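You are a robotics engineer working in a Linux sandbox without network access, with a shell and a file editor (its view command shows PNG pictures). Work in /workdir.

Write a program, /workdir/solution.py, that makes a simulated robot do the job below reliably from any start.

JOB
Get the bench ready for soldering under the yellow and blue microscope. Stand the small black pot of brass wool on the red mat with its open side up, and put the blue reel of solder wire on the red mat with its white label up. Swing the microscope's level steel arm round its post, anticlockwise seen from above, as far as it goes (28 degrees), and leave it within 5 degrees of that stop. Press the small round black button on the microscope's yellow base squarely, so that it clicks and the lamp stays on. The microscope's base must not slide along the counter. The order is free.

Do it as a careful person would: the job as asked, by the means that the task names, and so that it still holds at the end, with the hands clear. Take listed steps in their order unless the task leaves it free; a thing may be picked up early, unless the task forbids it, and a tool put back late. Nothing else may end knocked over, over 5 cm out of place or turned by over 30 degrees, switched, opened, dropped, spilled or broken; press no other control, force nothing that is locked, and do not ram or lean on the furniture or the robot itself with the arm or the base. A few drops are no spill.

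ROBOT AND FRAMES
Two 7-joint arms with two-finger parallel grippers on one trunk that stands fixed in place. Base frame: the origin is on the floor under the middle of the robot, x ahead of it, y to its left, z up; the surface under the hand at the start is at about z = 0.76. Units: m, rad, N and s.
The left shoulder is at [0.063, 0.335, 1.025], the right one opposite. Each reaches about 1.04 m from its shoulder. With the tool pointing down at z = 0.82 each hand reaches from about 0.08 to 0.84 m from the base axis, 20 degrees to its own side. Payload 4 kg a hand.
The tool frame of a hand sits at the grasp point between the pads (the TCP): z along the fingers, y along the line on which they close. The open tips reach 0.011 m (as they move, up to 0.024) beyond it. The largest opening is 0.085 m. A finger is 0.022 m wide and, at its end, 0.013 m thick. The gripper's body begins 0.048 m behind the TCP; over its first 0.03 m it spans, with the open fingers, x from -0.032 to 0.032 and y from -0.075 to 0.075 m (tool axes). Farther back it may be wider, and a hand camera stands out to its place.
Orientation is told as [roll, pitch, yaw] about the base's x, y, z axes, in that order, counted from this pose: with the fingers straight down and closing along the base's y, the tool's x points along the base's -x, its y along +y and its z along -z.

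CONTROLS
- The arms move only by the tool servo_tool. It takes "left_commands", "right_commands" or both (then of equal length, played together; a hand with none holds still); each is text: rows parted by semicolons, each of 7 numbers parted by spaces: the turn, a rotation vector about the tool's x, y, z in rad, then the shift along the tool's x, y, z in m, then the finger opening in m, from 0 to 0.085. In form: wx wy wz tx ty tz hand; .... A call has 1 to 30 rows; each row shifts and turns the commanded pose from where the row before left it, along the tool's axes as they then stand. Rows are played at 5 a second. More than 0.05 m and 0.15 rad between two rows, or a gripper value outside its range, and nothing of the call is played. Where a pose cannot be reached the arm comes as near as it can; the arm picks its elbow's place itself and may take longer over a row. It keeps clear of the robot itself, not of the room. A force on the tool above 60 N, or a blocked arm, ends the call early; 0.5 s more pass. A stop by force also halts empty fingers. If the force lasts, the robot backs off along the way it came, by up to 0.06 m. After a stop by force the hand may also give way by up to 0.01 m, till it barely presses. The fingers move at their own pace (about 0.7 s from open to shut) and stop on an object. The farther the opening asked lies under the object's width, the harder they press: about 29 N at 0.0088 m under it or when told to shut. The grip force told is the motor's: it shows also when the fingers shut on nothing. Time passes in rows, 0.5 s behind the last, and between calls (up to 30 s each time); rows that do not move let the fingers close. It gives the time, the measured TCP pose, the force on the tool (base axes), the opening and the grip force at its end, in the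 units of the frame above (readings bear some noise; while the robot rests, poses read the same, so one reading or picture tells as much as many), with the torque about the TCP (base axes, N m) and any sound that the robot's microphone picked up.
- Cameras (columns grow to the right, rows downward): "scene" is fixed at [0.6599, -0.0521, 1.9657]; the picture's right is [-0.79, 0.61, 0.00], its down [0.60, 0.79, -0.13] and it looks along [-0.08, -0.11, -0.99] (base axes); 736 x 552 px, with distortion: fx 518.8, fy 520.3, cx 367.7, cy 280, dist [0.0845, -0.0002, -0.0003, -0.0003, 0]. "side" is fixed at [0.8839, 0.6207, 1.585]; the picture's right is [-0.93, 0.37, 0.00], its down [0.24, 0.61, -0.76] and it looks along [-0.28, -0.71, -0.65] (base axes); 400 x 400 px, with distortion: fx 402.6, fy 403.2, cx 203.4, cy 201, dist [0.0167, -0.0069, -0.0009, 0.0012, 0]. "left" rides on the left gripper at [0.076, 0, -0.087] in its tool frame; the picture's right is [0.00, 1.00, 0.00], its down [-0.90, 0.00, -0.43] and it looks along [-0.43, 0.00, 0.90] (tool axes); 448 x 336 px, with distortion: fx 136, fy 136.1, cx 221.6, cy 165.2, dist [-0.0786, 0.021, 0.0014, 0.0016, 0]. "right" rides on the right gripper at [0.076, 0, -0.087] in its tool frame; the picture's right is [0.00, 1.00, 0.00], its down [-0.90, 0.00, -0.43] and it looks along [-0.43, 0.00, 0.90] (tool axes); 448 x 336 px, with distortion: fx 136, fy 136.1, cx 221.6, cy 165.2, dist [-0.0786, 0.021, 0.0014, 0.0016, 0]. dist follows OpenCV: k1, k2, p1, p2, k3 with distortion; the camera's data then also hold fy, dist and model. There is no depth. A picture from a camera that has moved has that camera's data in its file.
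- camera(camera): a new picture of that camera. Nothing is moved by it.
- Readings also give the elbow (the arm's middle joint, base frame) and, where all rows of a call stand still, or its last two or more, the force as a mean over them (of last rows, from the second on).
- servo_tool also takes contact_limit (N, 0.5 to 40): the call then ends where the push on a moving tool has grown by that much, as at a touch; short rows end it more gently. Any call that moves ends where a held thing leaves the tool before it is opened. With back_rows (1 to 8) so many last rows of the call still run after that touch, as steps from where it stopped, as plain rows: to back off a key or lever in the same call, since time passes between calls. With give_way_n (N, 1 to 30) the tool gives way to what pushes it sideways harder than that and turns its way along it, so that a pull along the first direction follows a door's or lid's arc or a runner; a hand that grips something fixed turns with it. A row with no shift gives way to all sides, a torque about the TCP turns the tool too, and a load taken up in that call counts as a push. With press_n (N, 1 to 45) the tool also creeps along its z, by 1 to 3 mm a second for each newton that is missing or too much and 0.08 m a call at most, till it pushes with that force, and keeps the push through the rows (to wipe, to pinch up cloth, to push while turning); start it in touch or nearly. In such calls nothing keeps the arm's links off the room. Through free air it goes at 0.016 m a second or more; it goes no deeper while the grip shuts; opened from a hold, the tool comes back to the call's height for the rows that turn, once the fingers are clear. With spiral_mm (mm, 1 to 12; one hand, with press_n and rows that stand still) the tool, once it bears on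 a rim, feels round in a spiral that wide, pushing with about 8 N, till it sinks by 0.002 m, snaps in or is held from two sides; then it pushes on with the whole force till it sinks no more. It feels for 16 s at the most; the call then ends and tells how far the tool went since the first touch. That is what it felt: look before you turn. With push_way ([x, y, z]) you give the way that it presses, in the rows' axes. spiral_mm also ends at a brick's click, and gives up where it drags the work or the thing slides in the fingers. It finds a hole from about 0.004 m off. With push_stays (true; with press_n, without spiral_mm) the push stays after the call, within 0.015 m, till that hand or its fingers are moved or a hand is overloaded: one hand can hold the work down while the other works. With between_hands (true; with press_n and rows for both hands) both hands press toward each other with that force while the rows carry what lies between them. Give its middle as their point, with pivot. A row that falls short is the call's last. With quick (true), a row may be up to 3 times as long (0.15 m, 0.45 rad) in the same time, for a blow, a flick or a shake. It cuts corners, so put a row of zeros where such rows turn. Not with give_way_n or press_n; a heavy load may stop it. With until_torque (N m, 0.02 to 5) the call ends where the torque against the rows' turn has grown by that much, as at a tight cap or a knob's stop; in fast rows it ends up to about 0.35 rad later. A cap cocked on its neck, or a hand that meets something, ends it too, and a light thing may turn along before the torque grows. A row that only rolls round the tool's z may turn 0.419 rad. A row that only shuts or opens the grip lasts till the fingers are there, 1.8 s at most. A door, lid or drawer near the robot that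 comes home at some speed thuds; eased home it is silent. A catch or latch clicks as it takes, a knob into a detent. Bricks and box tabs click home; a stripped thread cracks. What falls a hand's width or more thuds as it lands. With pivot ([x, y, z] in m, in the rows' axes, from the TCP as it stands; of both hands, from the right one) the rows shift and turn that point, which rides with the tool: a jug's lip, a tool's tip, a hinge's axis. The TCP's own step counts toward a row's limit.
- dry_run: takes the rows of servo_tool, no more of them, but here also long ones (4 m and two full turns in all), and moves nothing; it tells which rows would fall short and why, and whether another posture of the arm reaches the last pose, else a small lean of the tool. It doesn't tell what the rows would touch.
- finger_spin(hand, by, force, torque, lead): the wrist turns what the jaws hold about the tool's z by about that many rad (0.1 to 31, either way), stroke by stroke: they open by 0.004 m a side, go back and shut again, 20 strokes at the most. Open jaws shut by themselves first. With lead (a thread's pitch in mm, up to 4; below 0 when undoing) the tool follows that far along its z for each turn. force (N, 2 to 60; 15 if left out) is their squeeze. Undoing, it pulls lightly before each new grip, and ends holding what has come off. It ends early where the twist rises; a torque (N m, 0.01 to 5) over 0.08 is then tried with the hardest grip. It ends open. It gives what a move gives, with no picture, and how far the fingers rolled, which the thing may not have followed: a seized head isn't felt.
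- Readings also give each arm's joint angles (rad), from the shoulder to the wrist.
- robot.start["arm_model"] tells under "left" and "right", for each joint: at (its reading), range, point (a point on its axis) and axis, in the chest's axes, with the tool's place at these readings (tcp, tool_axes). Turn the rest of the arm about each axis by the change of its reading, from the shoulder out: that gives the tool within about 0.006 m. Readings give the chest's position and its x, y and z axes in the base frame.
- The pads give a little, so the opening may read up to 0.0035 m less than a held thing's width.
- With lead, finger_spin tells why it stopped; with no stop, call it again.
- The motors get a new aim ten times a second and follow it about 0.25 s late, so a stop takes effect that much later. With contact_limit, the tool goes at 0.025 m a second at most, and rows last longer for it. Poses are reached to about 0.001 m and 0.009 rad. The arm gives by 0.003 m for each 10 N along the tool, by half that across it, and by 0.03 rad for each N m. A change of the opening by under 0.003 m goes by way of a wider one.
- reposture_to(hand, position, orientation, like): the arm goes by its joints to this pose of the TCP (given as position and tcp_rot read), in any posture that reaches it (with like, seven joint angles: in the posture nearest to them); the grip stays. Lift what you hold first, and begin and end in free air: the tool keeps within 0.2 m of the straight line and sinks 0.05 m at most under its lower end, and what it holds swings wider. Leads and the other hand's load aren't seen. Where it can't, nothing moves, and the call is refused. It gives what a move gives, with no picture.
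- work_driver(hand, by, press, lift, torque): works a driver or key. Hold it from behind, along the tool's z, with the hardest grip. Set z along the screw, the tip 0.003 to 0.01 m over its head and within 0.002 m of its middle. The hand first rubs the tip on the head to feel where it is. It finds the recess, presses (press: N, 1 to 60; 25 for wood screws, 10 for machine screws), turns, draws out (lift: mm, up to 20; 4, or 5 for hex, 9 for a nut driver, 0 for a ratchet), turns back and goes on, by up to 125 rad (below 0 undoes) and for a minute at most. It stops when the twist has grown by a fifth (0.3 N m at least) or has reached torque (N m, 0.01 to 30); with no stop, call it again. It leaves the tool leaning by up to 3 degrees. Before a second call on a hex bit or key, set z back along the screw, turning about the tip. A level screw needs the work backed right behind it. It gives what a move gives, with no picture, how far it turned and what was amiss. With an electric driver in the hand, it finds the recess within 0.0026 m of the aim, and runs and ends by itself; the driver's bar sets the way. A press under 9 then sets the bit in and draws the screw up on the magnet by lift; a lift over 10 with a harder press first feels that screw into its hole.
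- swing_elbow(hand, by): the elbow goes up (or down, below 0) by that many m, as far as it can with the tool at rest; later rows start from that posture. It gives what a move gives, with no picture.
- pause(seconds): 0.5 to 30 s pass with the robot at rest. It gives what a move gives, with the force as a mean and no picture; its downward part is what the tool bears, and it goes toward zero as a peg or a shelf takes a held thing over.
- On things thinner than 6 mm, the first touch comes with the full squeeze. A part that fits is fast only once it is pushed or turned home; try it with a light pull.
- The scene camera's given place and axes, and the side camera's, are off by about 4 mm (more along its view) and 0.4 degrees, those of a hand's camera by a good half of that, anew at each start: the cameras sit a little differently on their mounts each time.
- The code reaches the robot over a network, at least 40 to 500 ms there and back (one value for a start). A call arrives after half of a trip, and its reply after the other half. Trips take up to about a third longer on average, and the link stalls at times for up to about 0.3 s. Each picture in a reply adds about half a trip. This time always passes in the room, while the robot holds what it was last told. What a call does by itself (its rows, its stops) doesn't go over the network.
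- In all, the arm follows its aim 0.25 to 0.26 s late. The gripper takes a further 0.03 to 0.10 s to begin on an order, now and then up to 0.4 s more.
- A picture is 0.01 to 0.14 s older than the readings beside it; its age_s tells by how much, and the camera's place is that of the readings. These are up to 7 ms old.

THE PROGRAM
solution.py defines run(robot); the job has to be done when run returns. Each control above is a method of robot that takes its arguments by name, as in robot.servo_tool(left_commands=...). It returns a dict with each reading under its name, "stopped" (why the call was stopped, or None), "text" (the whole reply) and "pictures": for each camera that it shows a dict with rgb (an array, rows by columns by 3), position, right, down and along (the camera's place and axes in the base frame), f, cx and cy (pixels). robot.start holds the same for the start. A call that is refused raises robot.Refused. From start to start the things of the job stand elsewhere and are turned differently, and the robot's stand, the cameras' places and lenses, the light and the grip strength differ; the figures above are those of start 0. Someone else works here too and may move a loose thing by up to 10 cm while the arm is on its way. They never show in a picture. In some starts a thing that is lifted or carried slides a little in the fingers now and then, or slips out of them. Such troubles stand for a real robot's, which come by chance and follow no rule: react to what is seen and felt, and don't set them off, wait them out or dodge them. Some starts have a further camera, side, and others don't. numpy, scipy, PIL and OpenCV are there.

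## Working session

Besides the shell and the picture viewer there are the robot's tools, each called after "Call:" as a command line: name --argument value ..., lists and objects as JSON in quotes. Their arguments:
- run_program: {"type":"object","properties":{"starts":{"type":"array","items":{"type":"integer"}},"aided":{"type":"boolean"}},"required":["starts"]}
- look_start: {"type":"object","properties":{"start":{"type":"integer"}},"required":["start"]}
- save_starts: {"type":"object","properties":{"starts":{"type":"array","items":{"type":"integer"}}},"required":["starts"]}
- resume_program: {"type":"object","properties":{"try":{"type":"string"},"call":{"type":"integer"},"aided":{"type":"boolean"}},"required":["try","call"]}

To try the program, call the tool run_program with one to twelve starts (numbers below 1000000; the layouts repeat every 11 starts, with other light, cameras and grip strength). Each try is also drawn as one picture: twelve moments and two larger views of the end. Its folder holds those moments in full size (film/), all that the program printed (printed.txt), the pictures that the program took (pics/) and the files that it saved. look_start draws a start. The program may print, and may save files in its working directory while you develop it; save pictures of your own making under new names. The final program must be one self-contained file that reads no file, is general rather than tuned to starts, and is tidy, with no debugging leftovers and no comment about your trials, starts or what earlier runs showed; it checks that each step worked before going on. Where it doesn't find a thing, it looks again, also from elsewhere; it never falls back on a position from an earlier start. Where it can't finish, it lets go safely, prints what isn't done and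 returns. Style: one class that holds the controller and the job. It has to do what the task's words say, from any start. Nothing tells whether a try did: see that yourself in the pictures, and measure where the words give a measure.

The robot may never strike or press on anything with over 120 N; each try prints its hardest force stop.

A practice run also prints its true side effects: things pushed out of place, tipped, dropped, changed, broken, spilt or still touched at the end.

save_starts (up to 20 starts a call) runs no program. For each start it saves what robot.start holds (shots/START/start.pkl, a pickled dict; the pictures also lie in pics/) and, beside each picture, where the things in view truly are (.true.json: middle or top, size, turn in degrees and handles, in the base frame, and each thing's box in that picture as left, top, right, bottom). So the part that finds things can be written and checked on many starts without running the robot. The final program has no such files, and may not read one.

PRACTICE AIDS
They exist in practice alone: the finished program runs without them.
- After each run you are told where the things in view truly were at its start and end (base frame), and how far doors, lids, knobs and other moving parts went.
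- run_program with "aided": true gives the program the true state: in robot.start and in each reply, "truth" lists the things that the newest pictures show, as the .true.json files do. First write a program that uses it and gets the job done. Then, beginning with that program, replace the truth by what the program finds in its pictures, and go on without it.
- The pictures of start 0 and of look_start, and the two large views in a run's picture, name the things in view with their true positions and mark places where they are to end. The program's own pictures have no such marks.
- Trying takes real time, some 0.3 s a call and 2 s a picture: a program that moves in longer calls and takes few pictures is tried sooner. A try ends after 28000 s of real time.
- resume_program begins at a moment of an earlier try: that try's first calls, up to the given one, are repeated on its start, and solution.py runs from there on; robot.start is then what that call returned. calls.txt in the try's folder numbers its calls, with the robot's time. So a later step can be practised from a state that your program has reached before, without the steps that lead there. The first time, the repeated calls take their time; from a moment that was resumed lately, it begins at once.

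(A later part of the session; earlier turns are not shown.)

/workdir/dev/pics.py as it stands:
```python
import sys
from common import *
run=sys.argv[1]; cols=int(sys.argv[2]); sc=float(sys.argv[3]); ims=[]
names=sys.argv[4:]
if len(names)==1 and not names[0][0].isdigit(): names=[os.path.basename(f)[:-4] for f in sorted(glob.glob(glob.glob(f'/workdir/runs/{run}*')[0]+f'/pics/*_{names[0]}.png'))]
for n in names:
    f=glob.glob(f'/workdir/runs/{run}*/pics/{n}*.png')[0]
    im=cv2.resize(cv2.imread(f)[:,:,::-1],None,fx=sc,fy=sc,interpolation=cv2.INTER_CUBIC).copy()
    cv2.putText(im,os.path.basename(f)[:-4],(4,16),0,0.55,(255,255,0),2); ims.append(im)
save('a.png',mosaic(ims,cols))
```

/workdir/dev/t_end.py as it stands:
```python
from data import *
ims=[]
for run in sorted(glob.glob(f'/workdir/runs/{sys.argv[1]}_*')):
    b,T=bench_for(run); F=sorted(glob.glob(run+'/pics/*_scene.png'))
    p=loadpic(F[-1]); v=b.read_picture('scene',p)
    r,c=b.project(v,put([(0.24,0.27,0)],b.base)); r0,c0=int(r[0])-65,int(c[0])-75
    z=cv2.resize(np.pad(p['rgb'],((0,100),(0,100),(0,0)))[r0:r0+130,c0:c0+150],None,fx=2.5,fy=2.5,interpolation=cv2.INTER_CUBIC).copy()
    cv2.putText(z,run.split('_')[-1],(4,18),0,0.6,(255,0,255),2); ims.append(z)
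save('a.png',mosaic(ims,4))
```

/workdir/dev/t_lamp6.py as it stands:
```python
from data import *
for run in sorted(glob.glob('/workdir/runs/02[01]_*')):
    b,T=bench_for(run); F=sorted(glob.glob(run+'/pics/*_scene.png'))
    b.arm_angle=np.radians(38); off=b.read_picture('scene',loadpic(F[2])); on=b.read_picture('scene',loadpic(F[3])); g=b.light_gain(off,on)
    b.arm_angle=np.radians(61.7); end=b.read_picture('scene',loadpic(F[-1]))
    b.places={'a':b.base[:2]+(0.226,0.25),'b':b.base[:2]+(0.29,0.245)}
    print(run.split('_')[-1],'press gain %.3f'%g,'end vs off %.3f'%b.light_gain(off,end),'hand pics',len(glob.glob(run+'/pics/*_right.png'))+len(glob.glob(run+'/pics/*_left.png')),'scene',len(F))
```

Call:
run_program --starts '[61,62,63,64,65,66,67,68,69,70,71,72]'

```text
start 61: the program ran to its end; ended at 459 s after 217 calls; force stops 0; side effects: none; picture: runs/023_start61/film.png
truly, at the start (base frame, m): brass wool pot middle [0.278, -0.168, 0.774], turned 124.0 degrees; red silicone mat middle [0.887, 0.014, 0.764], turned 90.0 degrees; solder reel middle [0.337, -0.33, 0.771], turned -49.0 degrees; microscope arm middle [0.724, -0.223, 1.021], turned to 0.0 degrees (shut 0.0, open 28.0); microscope lamp key middle [0.59, -0.225, 0.783], slid to -0.0 (shut 0.0, open 0.002); microscope stand middle [0.65, -0.285, 0.93], turned 90.0 degrees; white parts tray middle [0.535, 0.04, 0.766], turned 90.0 degrees; holder's sprung jaw middle [0.635, 0.039, 0.776], slid to 0.0027 (shut 0.0, open 0.036); green scrap tray middle [0.535, 0.15, 0.766], turned 90.0 degrees; blue precision screwdriver middle [0.565, -0.075, 0.763], turned 178.0 degrees; navy donor board middle [0.635, 0.011, 0.769], turned 90.0 degrees; board holder middle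 [0.635, 0.03, 0.769], turned 90.0 degrees; gold precision screwdriver middle [0.565, -0.097, 0.763], turned -180.0 degrees; green precision screwdriver middle [0.565, -0.119, 0.763], turned -178.0 degrees
truly, at the end (base frame, m): brass wool pot middle [0.83, -0.074, 0.779], turned 34.0 degrees; red silicone mat middle [0.887, 0.014, 0.764], turned 90.0 degrees; solder reel middle [0.898, -0.08, 0.776], turned 162.0 degrees; microscope arm middle [0.674, -0.182, 1.021], turned to 23.7 degrees (shut 0.0, open 28.0); microscope lamp key middle [0.59, -0.225, 0.783], slid to -0.0 (shut 0.0, open 0.002); microscope stand middle [0.65, -0.285, 0.93], turned 90.0 degrees; stock bottle cap middle [0.52, -0.535, 0.894], turned 90.0 degrees; alcohol stock bottle middle [0.52, -0.535, 0.829], turned 90.0 degrees; screen warmer plug middle [0.53, 0.595, 0.801], turned 90.0 degrees
truly, parts that move: microscope arm turns from 0 (shut) to 28 (open) degrees: 0 at the start, 0 to 28 on the way, 23.7 at the end; microscope lamp key slides from 0 (shut) to 2 (open) mm: -0 at the start, -0 to 1.2 on the way, -0 at the end; holder's sprung jaw slides from 0 (shut) to 36 (open) mm: 2.7 at the start, 2.7 to 2.7 on the way, 2.7 at the end; meter dial turns from 0 (shut) to 90 (open) degrees: 0 at the start, 0 to 0 on the way, 0 at the end; brass wool slides from 0 (shut) to 11 (open) mm: -0 at the start, -0 to -0 on the way, -0 at the end; focus knob turns from 0 (shut) to 300 (open) degrees: -0 at the start, -0 to -0 on the way, -0 at the end; microscope head slides from 0 (shut) to 40 (open) mm: -0 at the start, -0 to -0 on the way, -0 at the end; steel tweezers arm turns from 0 (shut) to 6 (open) degrees: 0 at the start, 0 to 0 on the way, 0 at the end
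Done: switching the lamp on.
Done: swinging the microscope's arm.
Done: putting the reel of solder on the mat.
Done: putting the pot of brass wool on the mat.
Done: taking the hands clear.

start 62: the program ran to its end; ended at 572 s after 242 calls; force stops 0; side effects: none; picture: runs/023_start62/film.png
truly, at the start (base frame, m): brass wool pot middle [0.258, -0.169, 0.774], turned 109.0 degrees; red silicone mat middle [0.887, 0.164, 0.764], turned 90.0 degrees; solder reel middle [0.365, -0.144, 0.771], turned -60.0 degrees; microscope arm middle [0.723, -0.073, 1.021], turned to 0.0 degrees (shut 0.0, open 28.0); microscope lamp key middle [0.59, -0.075, 0.783], slid to -0.0 (shut 0.0, open 0.002); microscope stand middle [0.65, -0.135, 0.93], turned 90.0 degrees; brass wool middle [0.258, -0.169, 0.779], slid to -0.0 (shut 0.0, open 0.011); stock bottle cap middle [0.52, -0.385, 0.894], turned 90.0 degrees
truly, at the end (base frame, m): brass wool pot middle [0.826, 0.076, 0.779], turned 5.0 degrees; red silicone mat middle [0.887, 0.164, 0.764], turned 90.0 degrees; solder reel middle [0.896, 0.069, 0.776], turned 162.0 degrees; microscope arm middle [0.674, -0.032, 1.021], turned to 23.7 degrees (shut 0.0, open 28.0); microscope lamp key middle [0.59, -0.075, 0.783], slid to -0.0 (shut 0.0, open 0.002); microscope stand middle [0.65, -0.135, 0.93], turned 90.0 degrees; stock bottle cap middle [0.52, -0.385, 0.894], turned 90.0 degrees
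truly, parts that move: microscope arm turns from 0 (shut) to 28 (open) degrees: 0 at the start, 0 to 28 on the way, 23.7 at the end; microscope lamp key slides from 0 (shut) to 2 (open) mm: -0 at the start, -0 to 1.3 on the way, -0 at the end; brass wool slides from 0 (shut) to 11 (open) mm: -0 at the start, -0 to -0 on the way, -0 at the end; meter dial turns from 0 (shut) to 90 (open) degrees: 0 at the start, 0 to 0 on the way, 0 at the end; focus knob turns from 0 (shut) to 300 (open) degrees: -0 at the start, -0 to -0 on the way, -0 at the end; microscope head slides from 0 (shut) to 40 (open) mm: -0 at the start, -0 to -0 on the way, -0 at the end; holder's sprung jaw slides from 0 (shut) to 36 (open) mm: 2.7 at the start, 2.7 to 2.7 on the way, 2.7 at the end; steel tweezers arm turns from 0 (shut) to 6 (open) degrees: 0 at the start, 0 to 0 on the way, 0 at the end
Done: switching the lamp on.
Done: swinging the microscope's arm.
Done: putting the reel of solder on the mat.
Done: putting the pot of brass wool on the mat.
Done: taking the hands clear.

start 63: the program ran to its end; ended at 478 s after 219 calls; force stops 0; side effects: none; picture: runs/023_start63/film.png
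truly, at the start (base frame, m): brass wool pot middle [0.378, -0.281, 0.774], turned -48.0 degrees; red silicone mat middle [0.887, 0.264, 0.764], turned 90.0 degrees; solder reel middle [0.323, 0.04, 0.771], turned -158.0 degrees; microscope arm middle [0.723, 0.027, 1.021], turned to 0.0 degrees (shut 0.0, open 28.0); microscope lamp key middle [0.59, 0.025, 0.783], slid to -0.0 (shut 0.0, open 0.002); microscope stand middle [0.65, -0.035, 0.93], turned 90.0 degrees; stock bottle cap middle [0.52, -0.285, 0.894], turned 90.0 degrees; alcohol stock bottle middle [0.52, -0.285, 0.829], turned 90.0 degrees; brass wool middle [0.378, -0.281, 0.779], slid to -0.0 (shut 0.0, open 0.011); white parts tray middle [0.535, 0.29, 0.766], turned 90.0 degrees; glass wash dish middle [0.519, -0.19, 0.775], turned 90.0 degrees
truly, at the end (base frame, m): brass wool pot middle [0.822, 0.178, 0.779], turned 27.0 degrees; red silicone mat middle [0.887, 0.264, 0.764], turned 90.0 degrees; solder reel middle [0.901, 0.17, 0.776], turned 163.0 degrees; microscope arm middle [0.674, 0.068, 1.021], turned to 23.7 degrees (shut 0.0, open 28.0); microscope lamp key middle [0.59, 0.025, 0.783], slid to -0.0 (shut 0.0, open 0.002); microscope stand middle [0.65, -0.035, 0.93], turned 90.0 degrees
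truly, parts that move: microscope arm turns from 0 (shut) to 28 (open) degrees: 0 at the start, 0 to 28 on the way, 23.7 at the end; microscope lamp key slides from 0 (shut) to 2 (open) mm: -0 at the start, -0 to 1.2 on the way, -0 at the end; brass wool slides from 0 (shut) to 11 (open) mm: -0 at the start, -0 to -0 on the way, -0 at the end; meter dial turns from 0 (shut) to 90 (open) degrees: 0 at the start, 0 to 0 on the way, 0 at the end; focus knob turns from 0 (shut) to 300 (open) degrees: -0 at the start, -0 to -0 on the way, -0 at the end; microscope head slides from 0 (shut) to 40 (open) mm: -0 at the start, -0 to -0 on the way, -0 at the end; holder's sprung jaw slides from 0 (shut) to 36 (open) mm: 2.7 at the start, 2.7 to 2.7 on the way, 2.7 at the end; steel tweezers arm turns from 0 (shut) to 6 (open) degrees: 0 at the start, 0 to 0 on the way, 0 at the end
Done: switching the lamp on.
Done: swinging the microscope's arm.
Done: putting the reel of solder on the mat.
Done: putting the pot of brass wool on the mat.
Done: taking the hands clear.

start 64: the program ran to its end; ended at 492 s after 229 calls; force stops 0; side effects: none; picture: runs/023_start64/film.png
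truly, at the start (base frame, m): brass wool pot middle [0.413, -0.3, 0.774], turned -43.0 degrees; red silicone mat middle [0.887, 0.164, 0.764], turned 90.0 degrees; solder reel middle [0.363, 0.076, 0.771], turned 75.0 degrees; microscope arm middle [0.723, -0.073, 1.021], turned to 0.0 degrees (shut 0.0, open 28.0); microscope lamp key middle [0.59, -0.075, 0.783], slid to -0.0 (shut 0.0, open 0.002); microscope stand middle [0.65, -0.135, 0.93], turned 90.0 degrees; stock bottle cap middle [0.52, -0.385, 0.894], turned 90.0 degrees
truly, at the end (base frame, m): brass wool pot middle [0.825, 0.078, 0.779], turned 17.0 degrees; red silicone mat middle [0.887, 0.164, 0.764], turned 90.0 degrees; solder reel middle [0.903, 0.071, 0.776], turned 166.0 degrees; microscope arm middle [0.674, -0.032, 1.021], turned to 23.7 degrees (shut 0.0, open 28.0); microscope lamp key middle [0.59, -0.075, 0.783], slid to -0.0 (shut 0.0, open 0.002); microscope stand middle [0.65, -0.135, 0.93], turned 90.0 degrees; stock bottle cap middle [0.52, -0.385, 0.894], turned 90.0 degrees
truly, parts that move: microscope arm turns from 0 (shut) to 28 (open) degrees: 0 at the start, 0 to 28 on the way, 23.7 at the end; microscope lamp key slides from 0 (shut) to 2 (open) mm: -0 at the start, -0 to 1.2 on the way, -0 at the end; brass wool slides from 0 (shut) to 11 (open) mm: -0 at the start, -0 to -0 on the way, -0 at the end; meter dial turns from 0 (shut) to 90 (open) degrees: 0 at the start, 0 to 0 on the way, 0 at the end; focus knob turns from 0 (shut) to 300 (open) degrees: -0 at the start, -0 to -0 on the way, -0 at the end; microscope head slides from 0 (shut) to 40 (open) mm: -0 at the start, -0 to -0 on the way, -0 at the end; holder's sprung jaw slides from 0 (shut) to 36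 (open) mm: 2.7 at the start, 2.7 to 2.7 on the way, 2.7 at the end; steel tweezers arm turns from 0 (shut) to 6 (open) degrees: 0 at the start, 0 to 0 on the way, 0 at the end
Done: switching the lamp on.
Done: swinging the microscope's arm.
Done: putting the reel of solder on the mat.
Done: putting the pot of brass wool on the mat.
Done: taking the hands clear.

start 65: the program ran to its end; ended at 467 s after 205 calls; force stops 0; side effects: none; picture: runs/023_start65/film.png
truly, at the start (base frame, m): brass wool pot middle [0.385, -0.386, 0.774], turned 35.0 degrees; red silicone mat middle [0.937, 0.064, 0.764], turned 90.0 degrees; solder reel middle [0.294, 0.061, 0.771], turned -102.0 degrees; microscope arm middle [0.773, -0.173, 1.021], turned to 0.0 degrees (shut 0.0, open 28.0); microscope lamp key middle [0.64, -0.175, 0.783], slid to -0.0 (shut 0.0, open 0.002); microscope stand middle [0.7, -0.235, 0.93], turned 90.0 degrees
truly, at the end (base frame, m): brass wool pot middle [0.875, -0.028, 0.779], turned 129.0 degrees; red silicone mat middle [0.937, 0.064, 0.764], turned 90.0 degrees; solder reel middle [0.953, -0.029, 0.776], turned 169.0 degrees; microscope arm middle [0.724, -0.132, 1.021], turned to 23.7 degrees (shut 0.0, open 28.0); microscope lamp key middle [0.64, -0.175, 0.783], slid to -0.0 (shut 0.0, open 0.002); microscope stand middle [0.7, -0.235, 0.93], turned 90.0 degrees; stock bottle cap middle [0.57, -0.485, 0.894], turned 90.0 degrees
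truly, parts that move: microscope arm turns from 0 (shut) to 28 (open) degrees: 0 at the start, 0 to 28 on the way, 23.7 at the end; microscope lamp key slides from 0 (shut) to 2 (open) mm: -0 at the start, -0 to 1.2 on the way, -0 at the end; brass wool slides from 0 (shut) to 11 (open) mm: -0 at the start, -0 to -0 on the way, -0 at the end; meter dial turns from 0 (shut) to 90 (open) degrees: 0 at the start, 0 to 0 on the way, 0 at the end; focus knob turns from 0 (shut) to 300 (open) degrees: -0 at the start, -0 to -0 on the way, -0 at the end; holder's sprung jaw slides from 0 (shut) to 36 (open) mm: 2.7 at the start, 2.7 to 2.7 on the way, 2.7 at the end; microscope head slides from 0 (shut) to 40 (open) mm: -0 at the start, -0 to -0 on the way, -0 at the end; steel tweezers arm turns from 0 (shut) to 6 (open) degrees: 0 at the start, 0 to 0 on the way, 0 at the end
Done: switching the lamp on.
Done: swinging the microscope's arm.
Done: putting the reel of solder on the mat.
Done: putting the pot of brass wool on the mat.
Done: taking the hands clear.

start 66: the program ran to its end; ended at 622 s after 316 calls; force stops 0; side effects: none; picture: runs/023_start66/film.png
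truly, at the start (base frame, m): brass wool pot middle [0.432, -0.174, 0.774], turned 128.0 degrees; red silicone mat middle [0.887, 0.064, 0.764], turned 90.0 degrees; solder reel middle [0.261, -0.11, 0.771], turned 28.0 degrees; microscope arm middle [0.724, -0.173, 1.021], turned to 0.0 degrees (shut 0.0, open 28.0); microscope lamp key middle [0.59, -0.175, 0.783], slid to -0.0 (shut 0.0, open 0.002); microscope stand middle [0.65, -0.235, 0.93], turned 90.0 degrees; white parts tray middle [0.535, 0.09, 0.766], turned 90.0 degrees
truly, at the end (base frame, m): brass wool pot middle [0.83, -0.027, 0.779], turned -166.0 degrees; red silicone mat middle [0.887, 0.064, 0.764], turned 90.0 degrees; solder reel middle [0.898, -0.034, 0.776], turned 159.0 degrees; microscope arm middle [0.674, -0.132, 1.021], turned to 23.7 degrees (shut 0.0, open 28.0); microscope lamp key middle [0.59, -0.175, 0.783], slid to -0.0 (shut 0.0, open 0.002); microscope stand middle [0.65, -0.235, 0.93], turned 90.0 degrees; stock bottle cap middle [0.52, -0.485, 0.894], turned 90.0 degrees
truly, parts that move: microscope arm turns from 0 (shut) to 28 (open) degrees: 0 at the start, 0 to 28 on the way, 23.7 at the end; microscope lamp key slides from 0 (shut) to 2 (open) mm: -0 at the start, -0 to 1.3 on the way, -0 at the end; meter dial turns from 0 (shut) to 90 (open) degrees: 0 at the start, 0 to 0 on the way, 0 at the end; brass wool slides from 0 (shut) to 11 (open) mm: -0 at the start, -0 to -0 on the way, -0 at the end; focus knob turns from 0 (shut) to 300 (open) degrees: -0 at the start, -0 to -0 on the way, -0 at the end; microscope head slides from 0 (shut) to 40 (open) mm: -0 at the start, -0 to -0 on the way, -0 at the end; holder's sprung jaw slides from 0 (shut) to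 36 (open) mm: 2.7 at the start, 2.7 to 2.7 on the way, 2.7 at the end; steel tweezers arm turns from 0 (shut) to 6 (open) degrees: 0 at the start, 0 to 0 on the way, 0 at the end
Done: switching the lamp on.
Done: swinging the microscope's arm.
Done: putting the reel of solder on the mat.
Done: putting the pot of brass wool on the mat.
Done: taking the hands clear.

start 67: the program ran to its end; ended at 444 s after 211 calls; force stops 0; side effects: none; picture: runs/023_start67/film.png
truly, at the start (base frame, m): brass wool pot middle [0.473, -0.351, 0.774], turned -78.0 degrees; red silicone mat middle [0.887, 0.014, 0.764], turned 90.0 degrees; solder reel middle [0.319, -0.378, 0.771], turned -39.0 degrees; microscope arm middle [0.724, -0.223, 1.021], turned to 0.0 degrees (shut 0.0, open 28.0); microscope lamp key middle [0.59, -0.225, 0.783], slid to -0.0 (shut 0.0, open 0.002); microscope stand middle [0.65, -0.285, 0.93], turned 90.0 degrees; stock bottle cap middle [0.52, -0.535, 0.894], turned 90.0 degrees; brass wool middle [0.473, -0.351, 0.779], slid to -0.0 (shut 0.0, open 0.011)
truly, at the end (base frame, m): brass wool pot middle [0.824, -0.075, 0.779], turned -8.0 degrees; red silicone mat middle [0.887, 0.014, 0.764], turned 90.0 degrees; solder reel middle [0.896, -0.08, 0.776], turned 167.0 degrees; microscope arm middle [0.674, -0.182, 1.021], turned to 23.7 degrees (shut 0.0, open 28.0); microscope lamp key middle [0.59, -0.225, 0.783], slid to -0.0 (shut 0.0, open 0.002); microscope stand middle [0.65, -0.285, 0.93], turned 90.0 degrees; stock bottle cap middle [0.52, -0.535, 0.894], turned 90.0 degrees; alcohol stock bottle middle [0.52, -0.535, 0.829], turned 90.0 degrees; screen warmer plug middle [0.53, 0.595, 0.801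], turned 90.0 degrees
truly, parts that move: microscope arm turns from 0 (shut) to 28 (open) degrees: 0 at the start, 0 to 28 on the way, 23.7 at the end; microscope lamp key slides from 0 (shut) to 2 (open) mm: -0 at the start, -0 to 1.3 on the way, -0 at the end; brass wool slides from 0 (shut) to 11 (open) mm: -0 at the start, -0 to -0 on the way, -0 at the end; meter dial turns from 0 (shut) to 90 (open) degrees: 0 at the start, 0 to 0 on the way, 0 at the end; focus knob turns from 0 (shut) to 300 (open) degrees: -0 at the start, -0 to -0 on the way, -0 at the end; holder's sprung jaw slides from 0 (shut) to 36 (open) mm: 2.7 at the start, 2.7 to 2.7 on the way, 2.7 at the end; microscope head slides from 0 (shut) to 40 (open) mm: -0 at the start, -0 to -0 on the way, -0 at the end; steel tweezers arm turns from 0 (shut) to 6 (open) degrees: 0 at the start, 0 to 0 on the way, 0 at the end
Done: switching the lamp on.
Done: swinging the microscope's arm.
Done: putting the reel of solder on the mat.
Done: putting the pot of brass wool on the mat.
Done: taking the hands clear.

start 68: the program ran to its end; ended at 520 s after 246 calls; force stops 0; side effects: none; picture: runs/023_start68/film.png
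truly, at the start (base frame, m): brass wool pot middle [0.408, -0.343, 0.774], turned -179.0 degrees; red silicone mat middle [0.887, 0.064, 0.764], turned 90.0 degrees; solder reel middle [0.383, 0.091, 0.771], turned -172.0 degrees; microscope arm middle [0.724, -0.173, 1.021], turned to 0.0 degrees (shut 0.0, open 28.0); microscope lamp key middle [0.59, -0.175, 0.783], slid to -0.0 (shut 0.0, open 0.002); microscope stand middle [0.65, -0.235, 0.93], turned 90.0 degrees; stock bottle cap middle [0.52, -0.485, 0.894], turned 90.0 degrees; white parts tray middle [0.535, 0.09, 0.766], turned 90.0 degrees; brass wool middle [0.408, -0.343, 0.779], slid to -0.0 (shut 0.0, open 0.011)
truly, at the end (base frame, m): brass wool pot middle [0.827, -0.025, 0.779], turned -103.0 degrees; red silicone mat middle [0.887, 0.064, 0.764], turned 90.0 degrees; solder reel middle [0.899, -0.03, 0.776], turned 167.0 degrees; microscope arm middle [0.674, -0.132, 1.021], turned to 23.7 degrees (shut 0.0, open 28.0); microscope lamp key middle [0.59, -0.175, 0.783], slid to -0.0 (shut 0.0, open 0.002); microscope stand middle [0.65, -0.235, 0.93], turned 90.0 degrees; stock bottle cap middle [0.52, -0.485, 0.894], turned 90.0 degrees
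truly, parts that move: microscope arm turns from 0 (shut) to 28 (open) degrees: 0 at the start, 0 to 28 on the way, 23.7 at the end; microscope lamp key slides from 0 (shut) to 2 (open) mm: -0 at the start, -0 to 1.2 on the way, -0 at the end; brass wool slides from 0 (shut) to 11 (open) mm: -0 at the start, -0 to -0 on the way, -0 at the end; meter dial turns from 0 (shut) to 90 (open) degrees: 0 at the start, 0 to 0 on the way, 0 at the end; focus knob turns from 0 (shut) to 300 (open) degrees: -0 at the start, -0 to -0 on the way, -0 at the end; microscope head slides from 0 (shut) to 40 (open) mm: -0 at the start, -0 to -0 on the way, -0 at the end; holder's sprung jaw slides from 0 (shut) to 36 (open) mm: 2.7 at the start, 2.7 to 2.7 on the way, 2.7 at the end; steel tweezers arm turns from 0 (shut) to 6 (open) degrees: 0 at the start, 0 to 0 on the way, 0 at the end
Done: switching the lamp on.
Done: swinging the microscope's arm.
Done: putting the reel of solder on the mat.
Done: putting the pot of brass wool on the mat.
Done: taking the hands clear.

start 69: the program ran to its end; ended at 462 s after 208 calls; force stops 0; side effects: none; picture: runs/023_start69/film.png
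truly, at the start (base frame, m): brass wool pot middle [0.351, -0.118, 0.774], turned -11.0 degrees; red silicone mat middle [0.937, 0.114, 0.764], turned 90.0 degrees; solder reel middle [0.468, -0.192, 0.771], turned 98.0 degrees; microscope arm middle [0.774, -0.123, 1.021], turned to 0.0 degrees (shut 0.0, open 28.0); microscope lamp key middle [0.64, -0.125, 0.783], slid to -0.0 (shut 0.0, open 0.002); microscope stand middle [0.7, -0.185, 0.93], turned 90.0 degrees; stock bottle cap middle [0.57, -0.435, 0.894], turned 90.0 degrees; brass wool middle [0.351, -0.118, 0.779], slid to -0.0 (shut 0.0, open 0.011); alcohol stock bottle middle [0.57, -0.435, 0.829], turned 90.0 degrees
truly, at the end (base frame, m): brass wool pot middle [0.879, 0.024, 0.779], turned -99.0 degrees; red silicone mat middle [0.937, 0.114, 0.764], turned 90.0 degrees; solder reel middle [0.948, 0.021, 0.776], turned 165.0 degrees; microscope arm middle [0.724, -0.082, 1.021], turned to 23.7 degrees (shut 0.0, open 28.0); microscope lamp key middle [0.64, -0.125, 0.783], slid to -0.0 (shut 0.0, open 0.002); microscope stand middle [0.7, -0.185, 0.93], turned 90.0 degrees; stock bottle cap middle [0.57, -0.435, 0.894], turned 90.0 degrees
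truly, parts that move: microscope arm turns from 0 (shut) to 28 (open) degrees: 0 at the start, 0 to 28 on the way, 23.7 at the end; microscope lamp key slides from 0 (shut) to 2 (open) mm: -0 at the start, -0 to 1.3 on the way, -0 at the end; brass wool slides from 0 (shut) to 11 (open) mm: -0 at the start, -0 to -0 on the way, -0 at the end; meter dial turns from 0 (shut) to 90 (open) degrees: 0 at the start, 0 to 0 on the way, 0 at the end; focus knob turns from 0 (shut) to 300 (open) degrees: -0 at the start, -0 to -0 on the way, -0 at the end; holder's sprung jaw slides from 0 (shut) to 36 (open) mm: 2.7 at the start, 2.7 to 2.7 on the way, 2.7 at the end; microscope head slides from 0 (shut) to 40 (open) mm: -0 at the start, -0 to -0 on the way, -0 at the end; steel tweezers arm turns from 0 (shut) to 6 (open) degrees: 0 at the start, 0 to 0 on the way, 0 at the end
Done: switching the lamp on.
Done: swinging the microscope's arm.
Done: putting the reel of solder on the mat.
Done: putting the pot of brass wool on the mat.
Done: taking the hands clear.

start 70: the program ran to its end; ended at 475 s after 218 calls; force stops 0; side effects: none; picture: runs/023_start70/film.png
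truly, at the start (base frame, m): brass wool pot middle [0.419, -0.213, 0.774], turned 132.0 degrees; red silicone mat middle [0.887, 0.164, 0.764], turned 90.0 degrees; solder reel middle [0.425, 0.029, 0.771], turned 30.0 degrees; microscope arm middle [0.723, -0.073, 1.021], turned to 0.0 degrees (shut 0.0, open 28.0); microscope lamp key middle [0.59, -0.075, 0.783], slid to -0.0 (shut 0.0, open 0.002); microscope stand middle [0.65, -0.135, 0.93], turned 90.0 degrees; stock bottle cap middle [0.52, -0.385, 0.894], turned 90.0 degrees
truly, at the end (base frame, m): brass wool pot middle [0.829, 0.076, 0.779], turned -167.0 degrees; red silicone mat middle [0.887, 0.164, 0.764], turned 90.0 degrees; solder reel middle [0.898, 0.068, 0.776], turned 162.0 degrees; microscope arm middle [0.674, -0.032, 1.021], turned to 23.7 degrees (shut 0.0, open 28.0); microscope lamp key middle [0.59, -0.075, 0.783], slid to -0.0 (shut 0.0, open 0.002); microscope stand middle [0.65, -0.135, 0.93], turned 90.0 degrees; stock bottle cap middle [0.52, -0.385, 0.894], turned 90.0 degrees
truly, parts that move: microscope arm turns from 0 (shut) to 28 (open) degrees: 0 at the start, 0 to 28 on the way, 23.7 at the end; microscope lamp key slides from 0 (shut) to 2 (open) mm: -0 at the start, -0 to 1.2 on the way, -0 at the end; brass wool slides from 0 (shut) to 11 (open) mm: -0 at the start, -0 to -0 on the way, -0 at the end; meter dial turns from 0 (shut) to 90 (open) degrees: 0 at the start, 0 to 0 on the way, 0 at the end; focus knob turns from 0 (shut) to 300 (open) degrees: -0 at the start, -0 to -0 on the way, -0 at the end; microscope head slides from 0 (shut) to 40 (open) mm: -0 at the start, -0 to -0 on the way, -0 at the end; holder's sprung jaw slides from 0 (shut) to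 36 (open) mm: 2.7 at the start, 2.7 to 2.7 on the way, 2.7 at the end; steel tweezers arm turns from 0 (shut) to 6 (open) degrees: 0 at the start, 0 to 0 on the way, 0 at the end
Done: switching the lamp on.
Done: swinging the microscope's arm.
Done: putting the reel of solder on the mat.
Done: putting the pot of brass wool on the mat.
Done: taking the hands clear.

start 71: the program ran to its end; ended at 439 s after 215 calls; force stops 0; side effects: none; picture: runs/023_start71/film.png
truly, at the start (base frame, m): brass wool pot middle [0.323, -0.471, 0.774], turned -2.0 degrees; red silicone mat middle [0.887, 0.014, 0.764], turned 90.0 degrees; solder reel middle [0.405, -0.145, 0.771], turned -167.0 degrees; microscope arm middle [0.724, -0.223, 1.021], turned to 0.0 degrees (shut 0.0, open 28.0); microscope lamp key middle [0.59, -0.225, 0.783], slid to -0.0 (shut 0.0, open 0.002); microscope stand middle [0.65, -0.285, 0.93], turned 90.0 degrees; stock bottle cap middle [0.52, -0.535, 0.894], turned 90.0 degrees; brass wool middle [0.323, -0.471, 0.779], slid to -0.0 (shut 0.0, open 0.011)
truly, at the end (base frame, m): brass wool pot middle [0.824, -0.075, 0.779], turned 119.0 degrees; red silicone mat middle [0.887, 0.014, 0.764], turned 90.0 degrees; solder reel middle [0.895, -0.083, 0.776], turned 167.0 degrees; microscope arm middle [0.674, -0.182, 1.021], turned to 23.7 degrees (shut 0.0, open 28.0); microscope lamp key middle [0.59, -0.225, 0.783], slid to -0.0 (shut 0.0, open 0.002); microscope stand middle [0.65, -0.285, 0.93], turned 90.0 degrees; stock bottle cap middle [0.52, -0.535, 0.894], turned 90.0 degrees; alcohol stock bottle middle [0.52, -0.535, 0.829], turned 90.0 degrees; screen warmer plug middle [0.53, 0.595,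 0.801], turned 90.0 degrees
truly, parts that move: microscope arm turns from 0 (shut) to 28 (open) degrees: 0 at the start, 0 to 28 on the way, 23.7 at the end; microscope lamp key slides from 0 (shut) to 2 (open) mm: -0 at the start, -0 to 1.3 on the way, -0 at the end; brass wool slides from 0 (shut) to 11 (open) mm: -0 at the start, -0 to -0 on the way, -0 at the end; meter dial turns from 0 (shut) to 90 (open) degrees: 0 at the start, 0 to 0 on the way, 0 at the end; focus knob turns from 0 (shut) to 300 (open) degrees: -0 at the start, -0 to -0 on the way, -0 at the end; microscope head slides from 0 (shut) to 40 (open) mm: -0 at the start, -0 to -0 on the way, -0 at the end; holder's sprung jaw slides from 0 (shut) to 36 (open) mm: 2.7 at the start, 2.7 to 2.7 on the way, 2.7 at the end; steel tweezers arm turns from 0 (shut) to 6 (open) degrees: 0 at the start, 0 to 0 on the way, 0 at the end
Done: switching the lamp on.
Done: swinging the microscope's arm.
Done: putting the reel of solder on the mat.
Done: putting the pot of brass wool on the mat.
Done: taking the hands clear.

start 72: the program ran to its end; ended at 456 s after 212 calls; force stops 0; side effects: none; picture: runs/023_start72/film.png
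truly, at the start (base frame, m): brass wool pot middle [0.278, -0.168, 0.774], turned 124.0 degrees; red silicone mat middle [0.887, 0.014, 0.764], turned 90.0 degrees; solder reel middle [0.337, -0.33, 0.771], turned -49.0 degrees; microscope arm middle [0.724, -0.223, 1.021], turned to 0.0 degrees (shut 0.0, open 28.0); microscope lamp key middle [0.59, -0.225, 0.783], slid to -0.0 (shut 0.0, open 0.002); microscope stand middle [0.65, -0.285, 0.93], turned 90.0 degrees; stock bottle cap middle [0.52, -0.535, 0.894], turned 90.0 degrees; brass wool middle [0.278, -0.168, 0.779], slid to -0.0 (shut 0.0, open 0.011); white parts tray middle [0.535, 0.04, 0.766], turned 90.0 degrees; green scrap tray middle [0.535, 0.15, 0.766], turned 90.0 degrees
truly, at the end (base frame, m): brass wool pot middle [0.827, -0.068, 0.779], turned 35.0 degrees; red silicone mat middle [0.887, 0.014, 0.764], turned 90.0 degrees; solder reel middle [0.897, -0.081, 0.776], turned 167.0 degrees; microscope arm middle [0.674, -0.182, 1.021], turned to 23.7 degrees (shut 0.0, open 28.0); microscope lamp key middle [0.59, -0.225, 0.783], slid to -0.0 (shut 0.0, open 0.002); microscope stand middle [0.65, -0.285, 0.93], turned 90.0 degrees; stock bottle cap middle [0.52, -0.535, 0.894], turned 90.0 degrees; alcohol stock bottle middle [0.52, -0.535, 0.829], turned 90.0 degrees; screen warmer plug middle [0.53, 0.595, 0.801], turned 90.0 degrees
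truly, parts that move: microscope arm turns from 0 (shut) to 28 (open) degrees: 0 at the start, 0 to 28 on the way, 23.7 at the end; microscope lamp key slides from 0 (shut) to 2 (open) mm: -0 at the start, -0 to 1.2 on the way, -0 at the end; brass wool slides from 0 (shut) to 11 (open) mm: -0 at the start, -0 to -0 on the way, -0 at the end; meter dial turns from 0 (shut) to 90 (open) degrees: 0 at the start, 0 to 0 on the way, 0 at the end; focus knob turns from 0 (shut) to 300 (open) degrees: -0 at the start, -0 to -0 on the way, -0 at the end; microscope head slides from 0 (shut) to 40 (open) mm: -0 at the start, -0 to -0 on the way, -0 at the end; holder's sprung jaw slides from 0 (shut) to 36 (open) mm: 2.7 at the start, 2.7 to 2.7 on the way, 2.7 at the end; steel tweezers arm turns from 0 (shut) to 6 (open) degrees: 0 at the start, 0 to 0 on the way, 0 at the end
Done: switching the lamp on.
Done: swinging the microscope's arm.
Done: putting the reel of solder on the mat.
Done: putting the pot of brass wool on the mat.
Done: taking the hands clear.
```

```bash
cd /workdir/dev; sed -i "s/02\[01\]_/02[23]_/" t_lamp6.py; python t_lamp6.py; python t_end.py 023; ls ../view
```

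```text
start49 press gain 1.234 end vs off 1.103 hand pics 16 scene 24
start50 press gain 1.267 end vs off 1.132 hand pics 13 scene 23
start51 press gain 1.216 end vs off 1.115 hand pics 13 scene 23
start52 press gain 1.243 end vs off 1.127 hand pics 13 scene 22
start53 press gain 1.204 end vs off 1.104 hand pics 13 scene 23
start54 press gain 1.234 end vs off 1.109 hand pics 14 scene 23
start55 press gain 1.235 end vs off 1.073 hand pics 13 scene 23
start56 press gain 1.275 end vs off 1.118 hand pics 13 scene 23
start57 press gain 1.278 end vs off 1.129 hand pics 16 scene 24
start58 press gain 1.165 end vs off 1.046 hand pics 15 scene 23
start59 press gain 1.235 end vs off 1.108 hand pics 18 scene 25
start60 press gain 1.315 end vs off 1.073 hand pics 13 scene 23
start61 press gain 1.256 end vs off 1.090 hand pics 13 scene 23
start62 press gain 1.243 end vs off 1.106 hand pics 14 scene 24
start63 press gain 1.243 end vs off 1.093 hand pics 13 scene 23
start64 press gain 1.224 end vs off 1.078 hand pics 13 scene 23
start65 press gain 1.268 end vs off 1.127 hand pics 13 scene 22
start66 press gain 1.264 end vs off 1.069 hand pics 25 scene 25
start67 press gain 1.189 end vs off 1.102 hand pics 13 scene 23
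start68 press gain 1.255 end vs off 1.094 hand pics 15 scene 24
start69 press gain 1.214 end vs off 1.107 hand pics 13 scene 23
start70 press gain 1.218 end vs off 1.078 hand pics 13 scene 23
start71 press gain 1.217 end vs off 1.110 hand pics 13 scene 23
start72 press gain 1.260 end vs off 1.111 hand pics 13 scene 23
a.png
b.png
c.png
```

View /workdir/view/a.png

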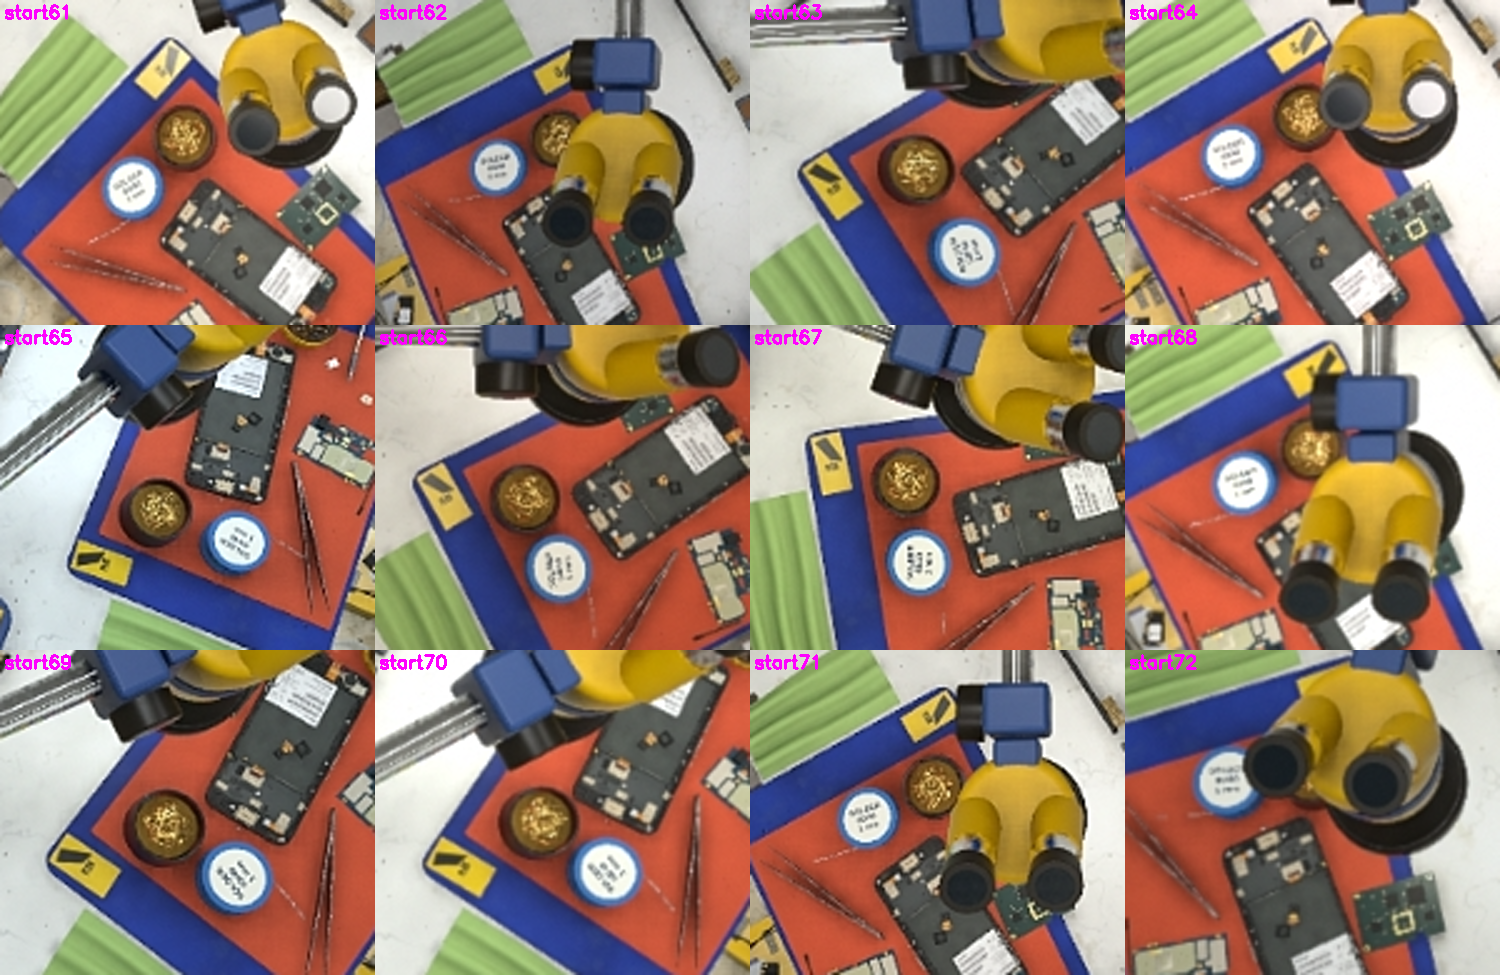

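```bash
cd /workdir/dev; python pics.py 023_start66 5 0.66 right; cp ../view/a.png ../view/b.png; python pics.py 023_start68 4 0.8 right; cp ../view/a.png ../view/c.png; python pics.py 023_start62 4 0.8 right; sed -n 1,4p ../runs/023_start66/calls.txt | cut -c1-250; for s in 61 62 63 64 65 66 67 68 69 70 71 72; do echo $s $(grep -ci "left the\|leaves\|slip\|thud" ../runs/023_start$s/calls.txt); done; grep -i "stop\|thud" ../runs/023_start66/calls.txt | cut -c1-220 | head -30
```

```text
1 3.2 s reposture_to
2 5.3 s reposture_to
3 7.5 s reposture_to
4 9.7 s reposture_to
61 0
62 0
63 0
64 0
65 0
66 0
67 0
68 0
69 0
70 0
71 0
72 0
```

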